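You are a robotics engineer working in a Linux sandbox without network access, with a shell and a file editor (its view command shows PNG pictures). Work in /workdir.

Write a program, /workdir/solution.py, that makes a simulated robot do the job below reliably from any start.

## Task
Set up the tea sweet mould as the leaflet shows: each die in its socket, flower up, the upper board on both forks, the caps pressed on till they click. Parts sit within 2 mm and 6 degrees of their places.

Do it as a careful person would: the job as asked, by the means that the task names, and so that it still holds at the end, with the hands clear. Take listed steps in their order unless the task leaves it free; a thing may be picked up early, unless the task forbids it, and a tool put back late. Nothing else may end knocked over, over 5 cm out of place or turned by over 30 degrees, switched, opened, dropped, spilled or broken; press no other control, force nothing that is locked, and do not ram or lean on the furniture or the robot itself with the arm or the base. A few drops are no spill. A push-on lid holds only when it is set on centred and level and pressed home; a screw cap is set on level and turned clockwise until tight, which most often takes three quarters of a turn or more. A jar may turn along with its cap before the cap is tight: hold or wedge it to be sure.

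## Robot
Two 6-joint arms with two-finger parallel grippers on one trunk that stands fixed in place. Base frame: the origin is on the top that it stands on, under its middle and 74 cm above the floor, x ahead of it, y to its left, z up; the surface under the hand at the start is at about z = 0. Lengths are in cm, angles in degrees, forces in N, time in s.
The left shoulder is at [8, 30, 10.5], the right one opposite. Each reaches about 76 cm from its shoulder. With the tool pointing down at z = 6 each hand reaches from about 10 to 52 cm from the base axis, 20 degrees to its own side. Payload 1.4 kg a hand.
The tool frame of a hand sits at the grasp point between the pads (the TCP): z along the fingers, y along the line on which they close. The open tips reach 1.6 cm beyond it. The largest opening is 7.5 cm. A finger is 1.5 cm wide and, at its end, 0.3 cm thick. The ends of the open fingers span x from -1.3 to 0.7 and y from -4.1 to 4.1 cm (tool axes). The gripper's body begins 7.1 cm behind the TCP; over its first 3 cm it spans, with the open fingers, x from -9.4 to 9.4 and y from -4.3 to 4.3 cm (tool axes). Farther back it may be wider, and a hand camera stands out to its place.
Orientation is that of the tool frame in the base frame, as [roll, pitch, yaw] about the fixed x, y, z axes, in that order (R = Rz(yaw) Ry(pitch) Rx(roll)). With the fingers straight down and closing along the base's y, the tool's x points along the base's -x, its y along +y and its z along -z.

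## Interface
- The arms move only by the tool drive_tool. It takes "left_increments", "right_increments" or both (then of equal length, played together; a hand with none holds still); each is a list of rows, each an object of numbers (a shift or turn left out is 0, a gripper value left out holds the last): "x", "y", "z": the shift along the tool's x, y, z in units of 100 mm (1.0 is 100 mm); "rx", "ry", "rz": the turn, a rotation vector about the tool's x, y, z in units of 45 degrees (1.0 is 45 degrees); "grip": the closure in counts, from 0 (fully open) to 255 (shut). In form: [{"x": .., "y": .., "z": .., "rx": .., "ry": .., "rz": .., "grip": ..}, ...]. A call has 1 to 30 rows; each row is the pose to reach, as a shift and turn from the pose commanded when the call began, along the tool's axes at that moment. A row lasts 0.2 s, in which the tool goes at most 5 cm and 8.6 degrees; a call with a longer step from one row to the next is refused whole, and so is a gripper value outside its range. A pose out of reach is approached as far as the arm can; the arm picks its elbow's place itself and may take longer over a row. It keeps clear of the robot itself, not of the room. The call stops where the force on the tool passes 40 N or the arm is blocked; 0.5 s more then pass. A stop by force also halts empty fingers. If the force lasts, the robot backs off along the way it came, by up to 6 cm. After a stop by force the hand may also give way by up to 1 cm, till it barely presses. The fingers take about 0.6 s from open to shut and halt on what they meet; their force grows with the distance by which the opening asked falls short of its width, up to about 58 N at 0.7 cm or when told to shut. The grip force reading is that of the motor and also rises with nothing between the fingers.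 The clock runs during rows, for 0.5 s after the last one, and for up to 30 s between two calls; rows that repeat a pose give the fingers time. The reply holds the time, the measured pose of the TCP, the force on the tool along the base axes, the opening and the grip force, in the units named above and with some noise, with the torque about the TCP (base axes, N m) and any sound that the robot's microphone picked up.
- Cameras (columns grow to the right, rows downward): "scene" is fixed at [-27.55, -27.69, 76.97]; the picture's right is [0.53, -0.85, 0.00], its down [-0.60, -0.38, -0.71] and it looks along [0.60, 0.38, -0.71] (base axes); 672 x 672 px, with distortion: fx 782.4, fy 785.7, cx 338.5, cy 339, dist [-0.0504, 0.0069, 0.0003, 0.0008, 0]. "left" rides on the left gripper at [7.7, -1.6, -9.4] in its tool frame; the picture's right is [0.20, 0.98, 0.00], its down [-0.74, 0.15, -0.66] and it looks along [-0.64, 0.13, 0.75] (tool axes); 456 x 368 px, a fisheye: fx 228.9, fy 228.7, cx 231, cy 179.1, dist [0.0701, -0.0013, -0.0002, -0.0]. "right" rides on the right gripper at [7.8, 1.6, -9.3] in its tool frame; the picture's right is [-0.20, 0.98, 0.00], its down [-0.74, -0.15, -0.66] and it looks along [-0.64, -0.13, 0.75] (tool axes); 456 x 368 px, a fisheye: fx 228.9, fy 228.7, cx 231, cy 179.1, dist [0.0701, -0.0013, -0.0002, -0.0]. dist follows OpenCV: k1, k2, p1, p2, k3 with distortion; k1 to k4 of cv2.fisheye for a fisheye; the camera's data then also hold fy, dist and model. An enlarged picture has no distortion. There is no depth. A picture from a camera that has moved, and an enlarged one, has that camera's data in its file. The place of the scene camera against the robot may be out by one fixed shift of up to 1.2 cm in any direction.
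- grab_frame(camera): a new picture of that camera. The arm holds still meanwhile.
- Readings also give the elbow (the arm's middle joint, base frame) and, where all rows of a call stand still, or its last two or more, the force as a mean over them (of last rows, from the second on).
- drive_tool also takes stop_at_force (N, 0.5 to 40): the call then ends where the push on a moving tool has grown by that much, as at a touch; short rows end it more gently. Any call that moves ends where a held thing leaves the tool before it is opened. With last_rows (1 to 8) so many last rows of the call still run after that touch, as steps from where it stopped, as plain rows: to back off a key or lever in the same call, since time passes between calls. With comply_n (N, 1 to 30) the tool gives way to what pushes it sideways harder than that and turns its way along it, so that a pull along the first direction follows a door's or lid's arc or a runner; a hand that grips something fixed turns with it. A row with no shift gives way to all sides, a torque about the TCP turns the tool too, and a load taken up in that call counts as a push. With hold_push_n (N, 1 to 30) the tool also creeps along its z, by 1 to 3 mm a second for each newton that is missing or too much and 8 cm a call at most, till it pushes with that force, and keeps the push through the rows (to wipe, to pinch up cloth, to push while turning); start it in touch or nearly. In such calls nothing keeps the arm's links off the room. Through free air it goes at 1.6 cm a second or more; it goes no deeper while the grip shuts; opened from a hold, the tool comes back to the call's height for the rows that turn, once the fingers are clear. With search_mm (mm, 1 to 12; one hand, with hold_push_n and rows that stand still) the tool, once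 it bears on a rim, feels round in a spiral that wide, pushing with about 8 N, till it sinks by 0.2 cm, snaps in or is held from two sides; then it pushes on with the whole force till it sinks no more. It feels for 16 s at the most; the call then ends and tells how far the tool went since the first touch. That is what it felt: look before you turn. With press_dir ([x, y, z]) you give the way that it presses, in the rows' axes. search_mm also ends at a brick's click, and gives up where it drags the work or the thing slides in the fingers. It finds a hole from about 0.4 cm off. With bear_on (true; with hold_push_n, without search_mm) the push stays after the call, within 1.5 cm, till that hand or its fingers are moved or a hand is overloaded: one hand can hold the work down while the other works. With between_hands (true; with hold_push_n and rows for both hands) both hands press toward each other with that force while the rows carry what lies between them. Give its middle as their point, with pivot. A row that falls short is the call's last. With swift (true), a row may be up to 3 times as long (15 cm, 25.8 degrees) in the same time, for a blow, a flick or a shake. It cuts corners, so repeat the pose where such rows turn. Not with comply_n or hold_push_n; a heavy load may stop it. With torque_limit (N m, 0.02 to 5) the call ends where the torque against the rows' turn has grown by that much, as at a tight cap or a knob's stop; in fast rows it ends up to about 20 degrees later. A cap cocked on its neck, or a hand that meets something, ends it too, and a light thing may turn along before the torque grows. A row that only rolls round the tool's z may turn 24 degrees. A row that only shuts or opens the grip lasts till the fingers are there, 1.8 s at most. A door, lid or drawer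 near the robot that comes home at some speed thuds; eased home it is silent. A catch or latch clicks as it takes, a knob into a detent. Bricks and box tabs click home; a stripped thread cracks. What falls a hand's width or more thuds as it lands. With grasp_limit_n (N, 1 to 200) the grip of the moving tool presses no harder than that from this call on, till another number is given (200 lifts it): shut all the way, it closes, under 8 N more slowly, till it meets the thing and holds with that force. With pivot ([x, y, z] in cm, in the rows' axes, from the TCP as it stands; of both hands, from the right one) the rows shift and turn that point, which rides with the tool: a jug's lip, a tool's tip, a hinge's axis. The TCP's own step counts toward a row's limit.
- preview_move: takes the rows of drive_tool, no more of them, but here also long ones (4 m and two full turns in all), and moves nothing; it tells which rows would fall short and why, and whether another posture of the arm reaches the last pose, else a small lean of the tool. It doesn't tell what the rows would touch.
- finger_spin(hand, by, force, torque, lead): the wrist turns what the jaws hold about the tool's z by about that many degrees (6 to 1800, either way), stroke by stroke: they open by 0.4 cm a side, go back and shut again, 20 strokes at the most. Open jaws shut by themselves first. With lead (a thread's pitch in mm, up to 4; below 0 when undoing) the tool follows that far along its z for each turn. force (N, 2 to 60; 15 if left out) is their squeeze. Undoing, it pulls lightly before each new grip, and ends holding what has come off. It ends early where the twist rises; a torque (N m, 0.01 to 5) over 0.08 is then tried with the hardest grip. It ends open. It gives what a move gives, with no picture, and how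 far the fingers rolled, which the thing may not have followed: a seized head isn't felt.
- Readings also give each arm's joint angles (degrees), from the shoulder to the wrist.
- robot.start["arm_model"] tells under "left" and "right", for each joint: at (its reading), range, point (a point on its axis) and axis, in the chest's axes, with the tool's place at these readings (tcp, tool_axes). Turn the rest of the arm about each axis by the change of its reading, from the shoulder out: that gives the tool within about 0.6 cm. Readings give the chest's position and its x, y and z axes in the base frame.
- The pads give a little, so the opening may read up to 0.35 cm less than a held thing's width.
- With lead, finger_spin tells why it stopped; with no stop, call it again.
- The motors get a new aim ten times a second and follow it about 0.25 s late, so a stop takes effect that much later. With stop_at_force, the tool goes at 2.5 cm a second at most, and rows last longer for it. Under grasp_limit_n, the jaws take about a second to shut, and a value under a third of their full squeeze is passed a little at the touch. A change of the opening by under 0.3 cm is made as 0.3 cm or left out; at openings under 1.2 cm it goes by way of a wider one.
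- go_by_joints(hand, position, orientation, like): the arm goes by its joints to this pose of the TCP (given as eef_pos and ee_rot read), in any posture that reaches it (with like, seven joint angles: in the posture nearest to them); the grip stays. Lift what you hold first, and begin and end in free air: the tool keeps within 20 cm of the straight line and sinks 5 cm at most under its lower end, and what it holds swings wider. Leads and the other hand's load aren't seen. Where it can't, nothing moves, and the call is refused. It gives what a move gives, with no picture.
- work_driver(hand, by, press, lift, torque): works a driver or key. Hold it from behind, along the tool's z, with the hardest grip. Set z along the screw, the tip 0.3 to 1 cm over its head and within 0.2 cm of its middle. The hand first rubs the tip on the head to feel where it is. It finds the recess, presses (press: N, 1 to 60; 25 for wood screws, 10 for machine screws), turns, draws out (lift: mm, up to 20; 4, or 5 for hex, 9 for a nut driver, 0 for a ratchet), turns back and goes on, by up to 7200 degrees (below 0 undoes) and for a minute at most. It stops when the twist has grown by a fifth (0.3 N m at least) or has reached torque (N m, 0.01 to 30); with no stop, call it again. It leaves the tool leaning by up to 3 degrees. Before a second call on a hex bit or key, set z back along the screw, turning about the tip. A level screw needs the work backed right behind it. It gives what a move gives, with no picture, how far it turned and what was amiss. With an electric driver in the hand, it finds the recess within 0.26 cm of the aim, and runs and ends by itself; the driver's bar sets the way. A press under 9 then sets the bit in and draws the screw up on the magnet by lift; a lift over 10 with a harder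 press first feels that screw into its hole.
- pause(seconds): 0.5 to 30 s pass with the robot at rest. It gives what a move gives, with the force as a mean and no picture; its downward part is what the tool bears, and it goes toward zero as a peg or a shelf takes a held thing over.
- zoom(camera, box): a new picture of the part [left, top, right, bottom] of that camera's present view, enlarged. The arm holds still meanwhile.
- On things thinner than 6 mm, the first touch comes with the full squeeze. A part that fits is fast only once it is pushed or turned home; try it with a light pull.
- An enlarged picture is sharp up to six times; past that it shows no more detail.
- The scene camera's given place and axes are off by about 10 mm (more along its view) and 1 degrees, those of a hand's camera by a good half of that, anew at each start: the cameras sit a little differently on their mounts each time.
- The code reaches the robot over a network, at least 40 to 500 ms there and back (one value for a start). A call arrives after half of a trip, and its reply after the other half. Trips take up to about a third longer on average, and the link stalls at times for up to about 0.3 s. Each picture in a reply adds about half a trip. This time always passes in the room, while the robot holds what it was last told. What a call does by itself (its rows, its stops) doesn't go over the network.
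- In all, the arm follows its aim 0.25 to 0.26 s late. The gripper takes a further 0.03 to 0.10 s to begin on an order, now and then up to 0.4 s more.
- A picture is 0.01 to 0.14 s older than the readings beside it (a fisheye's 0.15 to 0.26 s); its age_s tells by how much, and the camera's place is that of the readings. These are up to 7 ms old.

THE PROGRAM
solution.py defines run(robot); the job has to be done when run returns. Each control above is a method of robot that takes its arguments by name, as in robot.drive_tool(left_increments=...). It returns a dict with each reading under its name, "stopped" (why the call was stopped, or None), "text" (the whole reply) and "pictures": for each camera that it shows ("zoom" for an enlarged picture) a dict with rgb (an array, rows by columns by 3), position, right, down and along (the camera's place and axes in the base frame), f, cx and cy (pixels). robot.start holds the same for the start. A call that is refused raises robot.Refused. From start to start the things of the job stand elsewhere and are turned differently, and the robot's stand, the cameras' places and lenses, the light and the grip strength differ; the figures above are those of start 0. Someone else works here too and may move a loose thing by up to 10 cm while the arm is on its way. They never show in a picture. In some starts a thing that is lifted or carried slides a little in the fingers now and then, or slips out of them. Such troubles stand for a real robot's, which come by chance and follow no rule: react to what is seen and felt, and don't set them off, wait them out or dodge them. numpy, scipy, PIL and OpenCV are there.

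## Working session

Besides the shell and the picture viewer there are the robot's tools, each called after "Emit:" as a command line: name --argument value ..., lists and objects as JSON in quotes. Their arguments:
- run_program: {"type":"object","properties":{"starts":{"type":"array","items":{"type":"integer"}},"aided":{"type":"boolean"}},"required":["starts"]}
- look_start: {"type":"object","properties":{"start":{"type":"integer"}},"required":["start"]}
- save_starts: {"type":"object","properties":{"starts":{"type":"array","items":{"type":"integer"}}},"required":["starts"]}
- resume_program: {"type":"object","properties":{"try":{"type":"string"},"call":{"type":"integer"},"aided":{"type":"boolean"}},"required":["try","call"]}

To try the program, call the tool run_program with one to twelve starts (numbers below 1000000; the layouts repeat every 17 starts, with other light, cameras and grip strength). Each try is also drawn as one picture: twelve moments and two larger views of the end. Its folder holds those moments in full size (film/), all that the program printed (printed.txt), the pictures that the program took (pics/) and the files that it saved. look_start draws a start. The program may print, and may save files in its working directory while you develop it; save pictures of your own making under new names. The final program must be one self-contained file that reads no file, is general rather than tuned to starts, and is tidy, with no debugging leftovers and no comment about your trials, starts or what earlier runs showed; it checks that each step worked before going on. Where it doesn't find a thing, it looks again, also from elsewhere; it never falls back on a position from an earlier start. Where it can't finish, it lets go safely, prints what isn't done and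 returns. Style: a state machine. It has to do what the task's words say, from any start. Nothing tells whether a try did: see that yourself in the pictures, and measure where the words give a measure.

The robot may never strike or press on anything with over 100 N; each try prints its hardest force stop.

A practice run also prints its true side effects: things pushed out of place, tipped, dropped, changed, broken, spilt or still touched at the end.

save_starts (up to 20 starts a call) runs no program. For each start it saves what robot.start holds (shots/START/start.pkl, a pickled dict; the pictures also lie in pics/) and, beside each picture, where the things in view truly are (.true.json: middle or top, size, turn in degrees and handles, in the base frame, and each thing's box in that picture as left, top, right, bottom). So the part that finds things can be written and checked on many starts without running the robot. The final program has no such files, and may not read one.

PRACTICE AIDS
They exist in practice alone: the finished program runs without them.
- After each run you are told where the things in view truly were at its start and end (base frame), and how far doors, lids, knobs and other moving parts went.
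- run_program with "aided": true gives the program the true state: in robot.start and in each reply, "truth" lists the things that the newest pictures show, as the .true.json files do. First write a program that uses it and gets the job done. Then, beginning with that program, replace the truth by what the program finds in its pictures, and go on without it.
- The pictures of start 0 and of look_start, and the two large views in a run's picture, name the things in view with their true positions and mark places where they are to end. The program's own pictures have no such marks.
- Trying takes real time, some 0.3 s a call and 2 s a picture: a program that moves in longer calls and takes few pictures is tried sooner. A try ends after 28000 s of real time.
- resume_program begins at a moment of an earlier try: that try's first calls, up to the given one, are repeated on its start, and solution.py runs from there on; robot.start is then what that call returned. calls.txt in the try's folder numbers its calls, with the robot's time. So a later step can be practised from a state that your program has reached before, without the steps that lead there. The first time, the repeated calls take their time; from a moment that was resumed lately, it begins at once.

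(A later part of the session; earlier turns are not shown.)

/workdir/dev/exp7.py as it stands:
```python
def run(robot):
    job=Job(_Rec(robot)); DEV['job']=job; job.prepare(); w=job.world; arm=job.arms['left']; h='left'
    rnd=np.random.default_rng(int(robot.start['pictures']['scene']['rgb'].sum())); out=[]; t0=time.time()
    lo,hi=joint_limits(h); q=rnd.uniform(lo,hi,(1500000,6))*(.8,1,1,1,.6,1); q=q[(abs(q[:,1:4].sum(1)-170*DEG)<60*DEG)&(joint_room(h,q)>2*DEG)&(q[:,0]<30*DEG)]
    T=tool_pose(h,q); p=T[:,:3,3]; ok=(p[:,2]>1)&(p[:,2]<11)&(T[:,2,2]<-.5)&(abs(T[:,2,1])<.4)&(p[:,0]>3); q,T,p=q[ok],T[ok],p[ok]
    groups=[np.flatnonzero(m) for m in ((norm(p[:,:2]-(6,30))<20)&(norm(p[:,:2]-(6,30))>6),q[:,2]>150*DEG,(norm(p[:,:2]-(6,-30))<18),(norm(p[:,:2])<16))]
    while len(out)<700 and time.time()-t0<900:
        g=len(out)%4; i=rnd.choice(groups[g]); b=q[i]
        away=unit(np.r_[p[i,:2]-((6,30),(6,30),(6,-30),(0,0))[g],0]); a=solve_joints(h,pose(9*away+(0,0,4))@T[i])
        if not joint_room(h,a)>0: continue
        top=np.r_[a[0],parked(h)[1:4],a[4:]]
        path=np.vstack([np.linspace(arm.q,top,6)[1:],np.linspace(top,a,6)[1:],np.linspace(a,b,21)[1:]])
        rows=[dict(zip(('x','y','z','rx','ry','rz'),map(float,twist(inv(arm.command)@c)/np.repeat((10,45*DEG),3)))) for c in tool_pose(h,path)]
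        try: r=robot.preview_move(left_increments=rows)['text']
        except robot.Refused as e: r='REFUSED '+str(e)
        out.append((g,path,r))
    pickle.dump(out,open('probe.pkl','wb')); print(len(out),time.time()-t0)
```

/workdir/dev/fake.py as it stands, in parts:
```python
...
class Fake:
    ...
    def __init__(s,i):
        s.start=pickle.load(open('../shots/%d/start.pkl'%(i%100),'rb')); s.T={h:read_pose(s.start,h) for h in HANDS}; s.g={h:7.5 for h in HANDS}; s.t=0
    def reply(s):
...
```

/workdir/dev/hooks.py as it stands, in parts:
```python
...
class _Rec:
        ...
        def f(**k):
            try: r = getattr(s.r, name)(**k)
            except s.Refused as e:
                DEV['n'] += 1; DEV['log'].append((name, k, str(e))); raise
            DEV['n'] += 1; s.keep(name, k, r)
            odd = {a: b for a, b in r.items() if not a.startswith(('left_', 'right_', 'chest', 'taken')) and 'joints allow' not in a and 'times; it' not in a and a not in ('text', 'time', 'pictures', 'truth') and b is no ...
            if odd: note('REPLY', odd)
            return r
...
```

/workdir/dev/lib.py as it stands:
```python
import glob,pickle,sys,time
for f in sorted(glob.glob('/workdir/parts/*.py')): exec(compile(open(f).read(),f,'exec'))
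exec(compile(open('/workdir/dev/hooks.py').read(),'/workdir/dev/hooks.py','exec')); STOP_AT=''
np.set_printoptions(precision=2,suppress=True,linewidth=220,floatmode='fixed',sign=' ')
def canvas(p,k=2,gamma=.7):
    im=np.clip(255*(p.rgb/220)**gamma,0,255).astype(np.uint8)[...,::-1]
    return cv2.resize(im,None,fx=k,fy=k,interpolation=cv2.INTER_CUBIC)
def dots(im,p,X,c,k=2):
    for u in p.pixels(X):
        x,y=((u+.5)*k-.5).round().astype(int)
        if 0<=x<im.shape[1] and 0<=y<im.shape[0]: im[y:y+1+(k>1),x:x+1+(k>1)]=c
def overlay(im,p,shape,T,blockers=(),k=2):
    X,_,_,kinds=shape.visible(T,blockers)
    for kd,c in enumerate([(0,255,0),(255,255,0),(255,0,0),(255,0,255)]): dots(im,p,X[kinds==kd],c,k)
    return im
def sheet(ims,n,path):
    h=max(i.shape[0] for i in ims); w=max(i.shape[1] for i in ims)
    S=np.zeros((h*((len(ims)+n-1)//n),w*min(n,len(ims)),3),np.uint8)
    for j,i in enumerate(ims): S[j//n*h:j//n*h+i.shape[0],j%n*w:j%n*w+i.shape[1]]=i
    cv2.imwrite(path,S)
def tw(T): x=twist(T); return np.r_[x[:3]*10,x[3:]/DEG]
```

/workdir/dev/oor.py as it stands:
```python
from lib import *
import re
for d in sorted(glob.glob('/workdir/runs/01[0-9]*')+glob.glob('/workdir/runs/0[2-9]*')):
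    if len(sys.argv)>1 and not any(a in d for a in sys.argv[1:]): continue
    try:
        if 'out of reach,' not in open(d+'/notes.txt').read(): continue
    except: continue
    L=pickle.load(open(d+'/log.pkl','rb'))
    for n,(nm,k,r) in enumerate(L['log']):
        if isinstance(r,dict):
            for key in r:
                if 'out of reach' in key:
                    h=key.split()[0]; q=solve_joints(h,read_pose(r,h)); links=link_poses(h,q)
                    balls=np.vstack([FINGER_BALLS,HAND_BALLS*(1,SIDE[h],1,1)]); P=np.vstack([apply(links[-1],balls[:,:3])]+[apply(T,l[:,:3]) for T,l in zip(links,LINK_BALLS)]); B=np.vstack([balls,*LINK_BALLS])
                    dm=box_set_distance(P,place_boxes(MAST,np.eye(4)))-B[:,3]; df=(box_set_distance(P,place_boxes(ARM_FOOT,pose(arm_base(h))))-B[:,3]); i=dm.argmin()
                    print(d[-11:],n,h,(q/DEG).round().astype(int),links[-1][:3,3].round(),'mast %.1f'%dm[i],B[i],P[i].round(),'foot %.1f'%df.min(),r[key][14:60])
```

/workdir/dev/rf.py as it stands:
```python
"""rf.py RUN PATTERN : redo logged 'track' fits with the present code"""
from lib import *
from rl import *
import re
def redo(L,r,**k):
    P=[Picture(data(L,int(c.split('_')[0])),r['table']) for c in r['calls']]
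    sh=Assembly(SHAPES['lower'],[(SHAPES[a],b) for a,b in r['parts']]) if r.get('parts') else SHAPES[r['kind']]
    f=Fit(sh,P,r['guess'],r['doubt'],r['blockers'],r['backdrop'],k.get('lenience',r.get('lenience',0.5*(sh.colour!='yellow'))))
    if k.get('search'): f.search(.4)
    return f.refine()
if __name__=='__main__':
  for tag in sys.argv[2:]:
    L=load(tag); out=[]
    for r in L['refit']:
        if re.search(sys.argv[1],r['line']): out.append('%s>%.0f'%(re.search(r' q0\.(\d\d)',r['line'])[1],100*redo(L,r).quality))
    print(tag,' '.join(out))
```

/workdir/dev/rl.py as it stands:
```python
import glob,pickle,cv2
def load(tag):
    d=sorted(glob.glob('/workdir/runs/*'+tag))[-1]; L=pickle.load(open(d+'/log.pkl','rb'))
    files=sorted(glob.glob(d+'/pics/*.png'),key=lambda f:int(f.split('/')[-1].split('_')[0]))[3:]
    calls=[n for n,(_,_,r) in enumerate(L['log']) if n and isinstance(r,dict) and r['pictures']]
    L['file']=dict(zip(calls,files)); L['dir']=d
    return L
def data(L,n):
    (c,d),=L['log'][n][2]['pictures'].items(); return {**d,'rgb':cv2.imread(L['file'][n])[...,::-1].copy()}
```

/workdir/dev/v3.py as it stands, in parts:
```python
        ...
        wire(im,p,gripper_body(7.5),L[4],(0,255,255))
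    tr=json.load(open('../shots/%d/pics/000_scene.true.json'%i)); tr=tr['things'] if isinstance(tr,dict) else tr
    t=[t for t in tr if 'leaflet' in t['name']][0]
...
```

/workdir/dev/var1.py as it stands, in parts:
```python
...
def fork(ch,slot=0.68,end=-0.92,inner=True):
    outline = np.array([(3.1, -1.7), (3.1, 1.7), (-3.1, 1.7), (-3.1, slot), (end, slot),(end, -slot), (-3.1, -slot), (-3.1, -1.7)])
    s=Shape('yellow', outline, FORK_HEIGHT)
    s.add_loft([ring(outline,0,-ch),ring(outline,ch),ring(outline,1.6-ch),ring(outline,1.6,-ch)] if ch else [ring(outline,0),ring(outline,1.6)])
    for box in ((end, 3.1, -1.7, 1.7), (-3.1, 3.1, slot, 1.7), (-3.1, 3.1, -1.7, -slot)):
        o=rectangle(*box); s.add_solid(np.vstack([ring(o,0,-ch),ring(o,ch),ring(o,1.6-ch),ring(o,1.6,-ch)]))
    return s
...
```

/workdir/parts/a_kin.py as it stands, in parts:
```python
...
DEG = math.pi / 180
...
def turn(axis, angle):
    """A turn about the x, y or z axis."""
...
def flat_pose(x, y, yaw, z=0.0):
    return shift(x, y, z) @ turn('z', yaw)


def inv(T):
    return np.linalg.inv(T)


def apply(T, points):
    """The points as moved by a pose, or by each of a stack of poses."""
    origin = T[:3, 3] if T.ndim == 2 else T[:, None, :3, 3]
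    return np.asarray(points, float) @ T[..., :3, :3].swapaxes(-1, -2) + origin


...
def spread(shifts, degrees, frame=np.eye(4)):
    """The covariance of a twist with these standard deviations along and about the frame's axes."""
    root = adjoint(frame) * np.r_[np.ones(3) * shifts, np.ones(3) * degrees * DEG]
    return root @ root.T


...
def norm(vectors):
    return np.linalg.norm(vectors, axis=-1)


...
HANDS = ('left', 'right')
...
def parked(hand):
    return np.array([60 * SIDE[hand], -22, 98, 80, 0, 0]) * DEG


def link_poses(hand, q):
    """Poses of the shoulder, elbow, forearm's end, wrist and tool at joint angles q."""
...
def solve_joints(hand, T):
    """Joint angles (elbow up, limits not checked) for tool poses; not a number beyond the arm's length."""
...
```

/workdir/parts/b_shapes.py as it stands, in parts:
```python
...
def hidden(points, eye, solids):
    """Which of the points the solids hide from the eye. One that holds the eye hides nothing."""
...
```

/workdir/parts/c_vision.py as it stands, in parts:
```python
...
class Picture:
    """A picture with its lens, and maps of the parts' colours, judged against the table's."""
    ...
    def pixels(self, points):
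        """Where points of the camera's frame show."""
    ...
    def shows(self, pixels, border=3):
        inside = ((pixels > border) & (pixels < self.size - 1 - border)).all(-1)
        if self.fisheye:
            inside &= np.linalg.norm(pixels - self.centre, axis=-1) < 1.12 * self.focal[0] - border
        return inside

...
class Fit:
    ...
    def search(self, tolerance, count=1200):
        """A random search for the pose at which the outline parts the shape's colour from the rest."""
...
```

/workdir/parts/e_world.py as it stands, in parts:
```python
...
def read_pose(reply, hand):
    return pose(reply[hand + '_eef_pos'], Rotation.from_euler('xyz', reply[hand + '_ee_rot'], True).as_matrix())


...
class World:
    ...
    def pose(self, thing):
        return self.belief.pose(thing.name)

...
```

View /tmp/a.png

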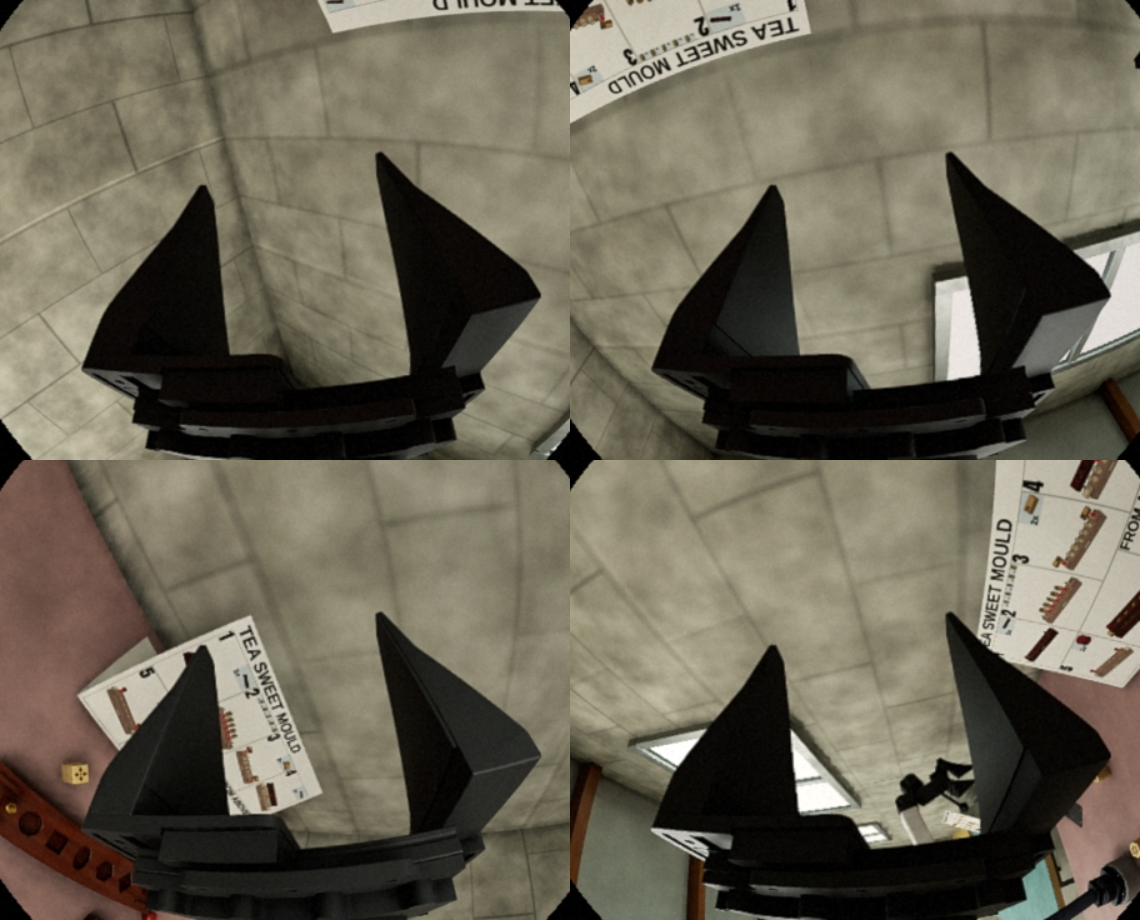

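```bash
cd /workdir/dev; cat > wall.py <<'E'
from lib import *
import json
ims=[]
for i in range(17):
    st=pickle.load(open('../shots/%d/start.pkl'%i,'rb')); p=Picture(st['pictures']['scene']); th=json.load(open('../shots/%d/pics/000_scene.true.json'%i))['things']
    t=[t for t in th if 'leaflet' in t['name']][0]; T=flat_pose(*t['centre'][:2],t['yaw']*DEG); lo=[t for t in th if 'lower' in t['name']]
    y,x=np.mgrid[30:-80:-.75,-90:90:.75]; X=apply(inv(p.pose)@T,np.c_[x.ravel(),y.ravel(),0*x.ravel()]); u=p.pixels(X).reshape(*x.shape,2).astype(np.float32)
    im=cv2.remap(canvas(p,1),u[...,0],u[...,1],1); px=lambda P:(int((P[0]+90)/.75),int((30-P[1])/.75))
    for yy in (0,10,20): im[px((0,yy))[1],::4]=(0,255,0)
    for h in HANDS:
        for q,c in ((parked(h),(255,0,0)),(solve_joints(h,read_pose(st,h)),(0,0,255))):
            Ls=link_poses(h,q); cv2.circle(im,px(apply(inv(T)@Ls[2],(-6.2,0,7.2))),6,c); cv2.circle(im,px(apply(inv(T)@Ls[4],(-8,0,-7.8))),3,c)
    cv2.putText(im,'%d %.0f %.0f'%(i,t['yaw'],lo[0]['yaw'] if lo else 0),(3,140),0,.45,(0,255,255),1); ims.append(im)
sheet(ims,5,'/tmp/a.png')
E
python wall.py
```

```text
Traceback (most recent call last):
  File "/workdir/dev/wall.py", line 6, in <module>
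    t=[t for t in th if 'leaflet' in t['name']][0]; T=flat_pose(*t['centre'][:2],t['yaw']*DEG); lo=[t for t in th if 'lower' in t['name']]
      ~~~~~~~~~~~~~~~~~~~~~~~~~~~~~~~~~~~~~~~~~^^^
IndexError: list index out of range
```

View /tmp/a.png

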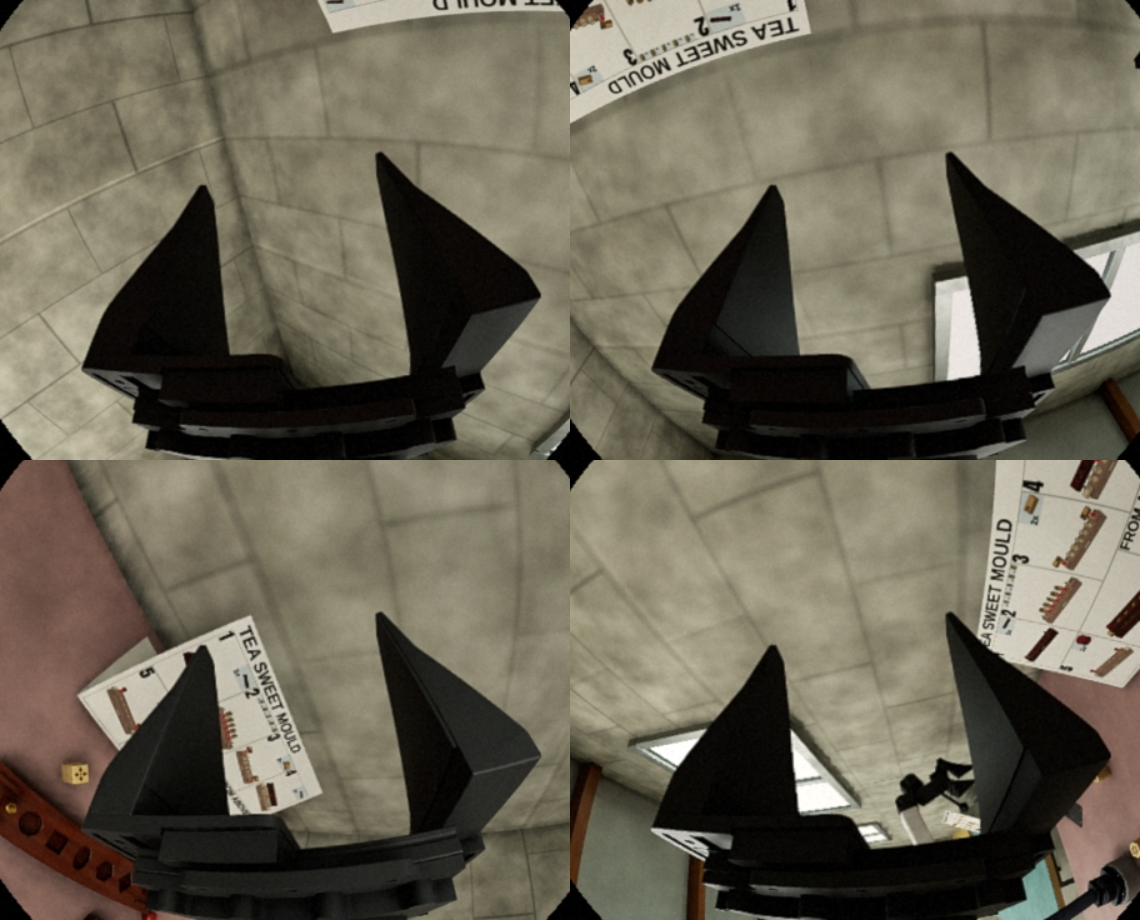

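```bash
cd /workdir/dev; sed -i "s|th=json.load(open('../shots/%d/pics/000_scene.true.json'%i))\['things'\]|th=sum((json.load(open(f))['things'] for f in glob.glob('../shots/%d/pics/*.true.json'%i)),[])\n    if not any('leaflet' in t['name'] for t in th): continue|" wall.py; rm /tmp/a.png; python wall.py
```

```text
(no output)
```

View /tmp/a.png

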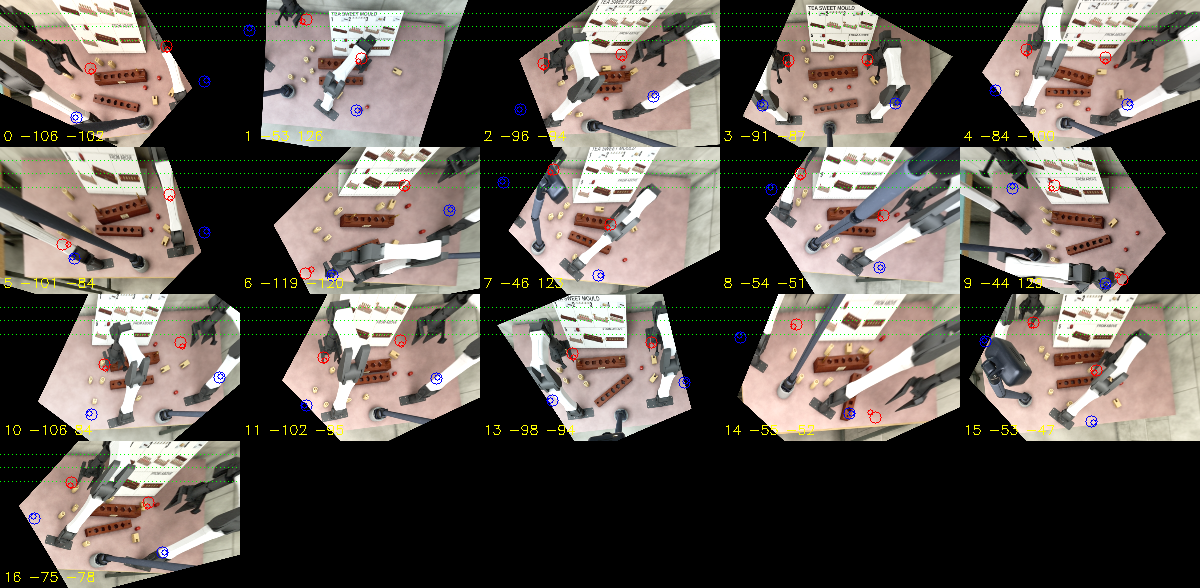

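```bash
cd /workdir/dev; cat > t8.py <<'E'
from rf import *
o=[]
for d in sorted(glob.glob('../runs/020*')):
    L=load(d[8:]); out=[]
    for r in L['refit']:
        if re.search('track fork',r['line']) and len(r['calls'])>1:
            a=redo(L,r); b=redo(L,{**r,'guess':a.pose@turn('z',math.pi),'doubt':spread(.1,2)}); out.append('%.0f%+.0f'%(100*a.quality,100*(b.quality-a.quality))+('*' if a.sharpness<25 else ''))
    print(d[-7:],len(out),' '.join(sorted(out,key=lambda s:-int(re.search('[+-]\d+',s)[0]))[:40 if '41' in d else 8]))
E
python t8.py 2>&1 | grep -v Warn; cd ..; for s in 15 32; do ./n $s | grep -E "MOVED lower|WIGGLED|SETBACK|PLAN|GONE" -A0 | grep -v "^--" | cut -c1-90; done
```

```text
  print(d[-7:],len(out),' '.join(sorted(out,key=lambda s:-int(re.search('[+-]\d+',s)[0]))[:40 if '41' in d else 8]))
start15 31 12+52 77-8 50-9* 59-10* 73-11 85-12 70-13 73-16
start31 35 66-8 67-10 76-13 85-15 80-17 84-18 77-18 87-18
start32 46 61+34 61+34 65+30 65+30 66+26 62+23 84-11 88-16
_start4 35 40+1 76-2* 76-4 82-18 84-22 92-23 85-25 86-27
start40 33 77-4 81-6 73-6 83-15 77-20 86-20 85-20 87-21
start41 66 59+26 57+24 58+23 57+18 70+12 73+11 73+11 60+10* 70+10 71+10 67+9 77+7 75+7 75+7 71+7 75+5 82+4 82+3 81+3 82+2 74-0 79+0 82-1 66-1 80-2 78-3 78-3 84-4 78-4 78-4 79-5 80-5 78-5 79-5 79-5 78-5 78-5 78-5 78-5 80-5
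start42 27 74-17* 87-17 74-20 74-21 84-22* 75-22 76-23 87-25
start45 32 76-6 77-9 82-13 88-18 81-19 83-23 91-24 92-24
50 64s PLAN square die right 0.86 square die 15.00
79 99s PLAN hexagonal die right 1.19 hexagonal die 15.00
86 106s SETBACK the hexagonal die is not where it was
89 112s PLAN diamond die right 1.89 diamond die 25.00
121 144s PLAN hexagonal die right 2.00 hexagonal die 20.00
156 182s PLAN oval die right 3.45 oval die 25.00
188 219s PLAN round die right 12.94 round die 30.00
218 265s PLAN fork 2 right 1.90 fork by the round die 5.02
257 312s PLAN fork 1 right 7.29 fork by the diamond die 35.00
294 356s   MOVED lower board
294 356s WIGGLED fork by the diamond die [-0.4 -4.1 13.7 -4.1 2.2 2.2]
303 368s   MOVED lower board
303 368s WIGGLED fork by the diamond die [-0.6 -3.2 1.1 -0.5 0.2 -0.1]
321 382s PLAN upper board right 1.93 upper board 15.23
380 434s   MOVED lower board
382 434s WIGGLED upper board [-0.4 0.3 7.6 -1.1 1.2 0.1]
408 462s PLAN cap 2 right 1.59 cap by the round die 10.00
438 500s PLAN cap 1 right 3.14 cap by the diamond die 25.00
476 544s   MOVED lower board
47 81s   GONE lower board
87 121s PLAN square die right 0.89 square die 14.99
122 170s PLAN hexagonal die right 1.25 hexagonal die 15.00
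153 213s PLAN diamond die right 3.31 diamond die 20.01
186 254s WIGGLED diamond die [-0.8 -1.0 0.4 -0.1 0.5 -0.4]
191 260s PLAN oval die right 3.38 oval die 24.99
232 312s PLAN round die right 12.90 round die 30.00
263 368s PLAN fork 2 right 2.03 fork by the round die 5.00
301 422s PLAN fork 1 right 13.78 table 10.00
329 469s PLAN fork 1 left 11.76 table 0.00
356 520s PLAN fork 1 right 5.68 fork by the diamond die 35.00
373 552s SETBACK the fork 1 sits badly in the fingers
400 590s PLAN fork 1 left 13.53 table 5.01
426 635s PLAN fork 1 right 7.35 fork by the diamond die 35.00
460 696s   MOVED lower board
460 696s WIGGLED fork by the diamond die [-0.3 -3.1 10.4 -4.0 2.1 1.9]
485 720s PLAN upper board right 1.81 upper board 15.00
567 814s PLAN cap 1 right 1.64 cap by the round die 10.00
595 856s PLAN cap 2 right 3.45 cap by the diamond die 25.00
613 884s   MOVED lower board
640 919s   MOVED lower board
```

```bash
cd /workdir; ./n 15 | awk '$1>=272 && $1<=306' | grep -v "track\|REPLY" | cut -c1-125; cd dev; python cm.py start15 right 274 305; cat > t9.py <<'E'
from rf import *
def contrast(f,T):
    p=f.pictures[0]; c=[]
    for ys in ((-.35,0,.35),(-1.3,-1,1,1.3)):
        X=apply(T,[(x,y,1.6) for x in np.linspace(-2.7,-1.3,8) for y in ys]); u=p.pixels(X); ok=p.shows(u)&~hidden(X,np.zeros(3),f.blockers)
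        if ok.sum()<6: return np.nan
        u=u[ok].round().astype(int); c.append(np.median(np.log(p.rgb[u[:,1],u[:,0]]+6),0))
    return norm(c[0]-c[1])
for d in sorted(glob.glob('../runs/020*')):
    L=load(d[8:]); out=[]
    for r in L['refit']:
        if re.search('(track|identify) fork.* q0.[5-9]',r['line']):
            a=redo(L,{**r,'guess':r['pose']}); out.append((contrast(a,a.pose),contrast(a,a.pose@turn('z',math.pi)),a.sharpness,r['line'].split()[0]+r['line'].split()[2][0]))
    good=[o for o in out if o[0]+o[1]>0]
    print(d[-7:],len(out),len(good),' '.join('%s:%.0f/%.0f'%(o[3],100*o[0],100*o[1])+'*'*(o[2]<25) for o in good if o[1]>.6*o[0]),'med',np.median([o[:2] for o in good],0))
E
python t9.py
```

```text
275 337s STATE insert
276 339s   nudge 0.12 [-1.1 0.1 -0.9 -0.3 0.2 -0.0]
277 340s   nudge 0.20 [-1.8 0.3 -1.3 -0.2 0.3 0.2]
278 342s   nudge 0.05 [-0.4 0.2 0.1 -0.0 -0.2 0.1]
280 342s align 0.13 [-0.1 -1.1 -0.7 -0.2 0.1 0.2]
281 343s   nudge 0.12 [1.1 -0.3 -0.3 -0.0 -0.2 -0.0]
282 344s   nudge 0.13 [-0.9 -0.8 -1.0 -0.0 0.2 0.1]
283 346s   nudge 0.07 [0.4 0.1 1.6 0.1 -0.1 0.0]
285 346s align 0.07 [0.2 -0.3 1.7 -0.0 0.0 0.2]
288 348s sunk fork by the diamond die [4.1 -0.9 43.9 -0.0 0.2 0.3]
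291 350s sunk fork by the diamond die [4.1 -1.2 42.6 0.8 -0.4 0.2]
294 356s   first lower board right F170 q0.29 p0.30 e149 s39 [-0.6 -3.2 -1.3 -0.3 -0.3 0.1]
294 356s   MOVED lower board
294 356s WIGGLED fork by the diamond die [-0.4 -4.1 13.7 -4.1 2.2 2.2]
297 360s sunk fork by the diamond die [-0.6 -3.6 7.4 -1.0 0.4 0.2]
300 362s INSERTED fork by the diamond die [-0.6 -3.5 5.2 -0.4 0.0 -0.2]
303 368s   first lower board right F177 q0.80 p0.49 e113 s43 [-1.5 -1.2 -1.5 -0.0 0.2 -0.1]
303 368s   MOVED lower board
303 368s WIGGLED fork by the diamond die [-0.6 -3.2 1.1 -0.5 0.2 -0.1]
303 368s STATE release
276 5 q [  2.3  37.6  58.2  45.7 -19.0 -33.2] lead [ 0.2 -0.7  0.5 -0.5 -0.3 -0.4] p [ 60.9 -24.7  13.9] dp [-0.0  0.2  0.4] F [ 6 -2  2] 
277 3 q [  2.1  37.7  58.2  45.7 -19.2 -33.4] lead [ 0.1 -0.8  0.6 -0.6 -0.1 -0.2] p [ 60.9 -24.8  13.8] dp [-0.0  0.1  0.5] F [ 1  0  0] 
278 3 q [  2.0  37.2  58.8  45.2 -19.0 -33.5] lead [-0.1 -0.4  0.1 -0.2 -0.0  0.1] p [ 61.0 -25.0  14.0] dp [-0.0 -0.1  0.3] F [ 3  0  1] 
281 3 q [  2.1  37.2  58.9  44.7 -18.8 -33.3] lead [ 0.1 -0.6  0.3 -0.2 -0.0  0.2] p [ 61.0 -24.9  14.0] dp [-0.1  0.1  0.4] F [ 3  0  0] 
282 3 q [  2.2  37.0  59.4  44.8 -19.2 -33.3] lead [ 0.2 -0.4 -0.1  0.1 -0.1  0.2] p [ 60.9 -24.7  13.9] dp [-0.1  0.2  0.4] F [ 1 -1  0] 
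283 3 q [  2.3  37.2  58.5  45.1 -18.9 -33.2] lead [ 0.2 -0.2  0.2 -0.2  0.1  0.2] p [ 61.0 -24.7  14.2] dp [-0.0  0.1  0.0] F [-3  0 -1] 
286 7 q [  2.3  36.5  62.4  42.1 -18.8 -33.2] lead [ 0.2 -0.8  1.1 -1.1  0.1  0.4] p [ 60.9 -24.7  12.9] dp [-0.0  0.2  0.3] F [ 1  0  1] 
289 7 q [  2.4  35.1  65.6  39.3 -18.7 -32.9] lead [ 0.3  0.4  1.1 -1.2  0.3  0.4] p [ 60.7 -24.7  12.8] dp [ 0.1  0.2 -0.8] F [ 1 -2  4] 
292 25 q [  2.4  36.9  67.1  41.4 -17.4 -32.8] lead [ 0.1  0.4  0.5  2.4 -0.2 -0.1] p [ 59.5 -25.1   9.6] dp [-1.1  0.1 -1.1] F [ 2  0  0] 
295 12 q [  2.5  31.7  77.9  31.4 -16.9 -30.4] lead [ 0.3 -0.9  1.3 -2.0  0.0  0.6] p [ 58.9 -25.0   9.3] dp [ 0.2  0.3  0.4] F [ 1  0  1] 
298 6 q [  2.5  31.0  79.9  29.5 -16.7 -30.0] lead [ 0.3 -0.0  1.4 -2.4 -0.2  0.3] p [ 58.8 -25.0   9.1] dp [ 0.2  0.4 -0.4] F [ 2 -2  5] 
301 25 q [  2.3  31.4  80.5  29.2 -16.7 -30.2] lead [ 0.3  1.9  1.4  4.8  1.0  0.2] p [ 58.7 -25.2   8.5] dp [-2.6 -0.1 -3.4] F [ 2  0  6] 
304 2 q [  2.2  31.2  80.5  29.1 -16.7 -30.1] lead [ 0.1  0.7  0.4  1.0  0.1 -0.0] p [ 58.7 -25.3   8.6] dp [-0.6 -0.0 -1.1] F [ 1  0  3] 
305 4 q [  2.1  31.2  80.5  29.1 -16.8 -30.1] lead [ 0.2  0.6  0.4  1.0  0.2 -0.0] p [ 58.7 -25.4   8.6] dp [-0.6  0.1 -1.0] F [ 1  0  1] Traceback (most recent call last):
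  File "/workdir/dev/t9.py", line 15, in <module>
    print(d[-7:],len(out),len(good),' '.join('%s:%.0f/%.0f'%(o[3],100*o[0],100*o[1])+'*'*(o[2]<25) for o in good if o[1]>.6*o[0]),'med',np.median([o[:2] for o in good],0))
                                    ~~~~~~~~^^^^^^^^^^^^^^^^^^^^^^^^^^^^^^^^^^^^^^^^^^^^^^^^^^^^^^^^^^^^^^^^^^^^^^^^^^^^^^^^^^^^^
  File "/workdir/dev/t9.py", line 15, in <genexpr>
    print(d[-7:],len(out),len(good),' '.join('%s:%.0f/%.0f'%(o[3],100*o[0],100*o[1])+'*'*(o[2]<25) for o in good if o[1]>.6*o[0]),'med',np.median([o[:2] for o in good],0))
                                                                                     ~~~^^~~~~~~~~
TypeError: can't multiply sequence by non-int of type 'numpy.bool'
```

```bash
cd /workdir/dev; sed -i "s/'\*'\*(o\[2\]<25)/'*'*int(o[2]<25)/" t9.py; python t9.py
```

```text
start15 37 30 43t:2/3* med [ 1.43  0.04]
start31 43 34  med [ 1.90  0.04]
start32 57 49 268t:5/140 306t:2/115 309t:1/107 312t:7/67 317t:8/52 321t:6/40 med [ 1.38  0.06]
_start4 45 34  med [ 1.51  0.06]
start40 40 32  med [ 1.20  0.04]
start41 74 62 34i:1/166 336t:1/153 339t:2/141 341t:3/240* 347t:3/113 350t:8/79 353t:6/74 356t:8/87 359t:8/88 364t:7/82 366t:33/109 373t:9/86 375t:30/108 380t:7/82 382t:29/111 387t:6/93 389t:35/112 394t:7/95 396t:38/110 402t:12/87 410t:13/85 417t:12/87 424t:12/85 432t:15/83 439t:15/84 446t:13/78 453t:11/71 465t:8/188 med [ 1.17  0.34]
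start42 31 21 334t:21/15 med [ 1.18  0.05]
start45 41 31  med [ 1.16  0.03]
```

```bash
cd /workdir; sed -n '/^class Fit/,/^def rough_poses/p' parts/c_vision.py | grep -n "def \|self\.[a-z_]* *=\|self\.[a-z_]*, self" | head -30; grep -n "def fork" -A14 parts/b_shapes.py; ./n 42 | awk '$1>=200 && $1<=240' | grep -E "PLAN|SETB"; ./n 32 | awk '$1>=356 && $1<=374' | grep -E "in hand|grasp error|travel|gap"; cd dev; python oor.py 020
```

```text
8:    def __init__(self, shape, pictures, guess, doubt, blockers=(), backdrop=(), lenience=0.0):
9:        self.shape, self.pictures, self.guess = shape, pictures, guess
10:        self.blockers, self.backdrop, self.lenience = blockers, backdrop, lenience
11:        self.doubt = doubt + spread(0.003, 0.01)
12:        self.stiffness = inv(self.doubt)
13:        self.offset = np.zeros(6)
14:        self.overlap = self.quality = self.paint = self.sharpness = self.expected = 0.0
15:        self.held_back, self.error = np.zeros(6), self.doubt
18:    def pose(self):
21:    def miss(self, expected):
25:    def _edges(self):
26:        return self.shape.visible(self.pose, self.blockers, self.backdrop)
28:    def _step(self, change):
29:        self.offset = twist(from_twist(self.offset) @ from_twist(change))
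31:    def search(self, tolerance, count=1200):
57:            self.overlap = score.max()
65:    def _match(self, picture, edges, reach):
97:    def refine(self, reaches=(0.35, 0.18, 0.08)):
122:        self.quality = (worst_way + np.trace(matched) / (np.trace(every) + 5)) / 2
123:        self.paint = hit[kinds == PAINT].sum() / ((kinds == PAINT).sum() + 5)
124:        self.expected = max((match[4] != DETAIL).sum() for match in found) * self.shape.spacing
125:        self.sharpness = np.percentile(scale, 85)
128:        self.held_back = error @ pull
132:        self.error = 4 * error + np.outer(depth, depth) + spread(0.015, 2.5 / size, pose(apply(inv(self.pose), middle)))
136:def rough_poses(shape, rest, picture, camera, rays):
231:def fork_shape():
232-    outline = np.array([(3.1, -1.7), (3.1, 1.7), (-3.1, 1.7), (-3.1, 0.65), (-0.95, 0.65),
233-                        (-0.95, -0.65), (-3.1, -0.65), (-3.1, -1.7)])
234-    shape = Shape('yellow', outline, FORK_HEIGHT)
235-    shape.add_loft([ring(outline, 0.04), ring(outline, FORK_HEIGHT - 0.04)])
236-    for box in ((-0.95, 3.1, -1.7, 1.7), (-3.1, 3.1, 0.65, 1.7), (-3.1, 3.1, -1.7, -0.65)):
237-        shape.add_solid(prism(rectangle(*box), 0.04, FORK_HEIGHT - 0.04))
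238-    shape.add_box(-3.1, 3.1, -1.7, 1.7, 0, FORK_HEIGHT)
239-    for heading in (0, math.pi):
240-        shape.add_grasps((0.9, 0, FORK_HEIGHT), heading, 3.4, range(-40, 55, 5))
241-        for prong in (-1.15, 1.15):
242-            shape.add_grasps((0, prong, FORK_HEIGHT), heading + 90 * DEG, 6.2, range(-40, 55, 5), 3.0)
243-    return shape
244-
245-
206 298s PLAN diamond die left 10.32 table 10.00
235 342s PLAN diamond die right 1.78 diamond die 20.00
356 520s travel left 2 [60.0 -22.0 98.0 80.0 0.0 0.0]
359 531s travel right 2 [80.2 1.5 117.0 16.3 -2.9 -6.2]
368 546s grasp error [-0.5 -1.1 -0.9 0.2 0.4 0.1]
369 547s grasp error [1.1 0.4 0.8 -0.0 -0.1 -0.2]
370 550s gap 3.28 3.40
373 552s in hand [-2.1 0.3 -0.3 0.5 -0.3 -0.7]
020_start42 191 right [ 92 -23 142  33   0   0] [ 5.00 -7.00  5.00] mast 1.3 [-2.73  0.38 -1.50  0.55] [ 4.00 -5.00  7.00] foot 4.4 the arm would meet the robot's body; short by 
```

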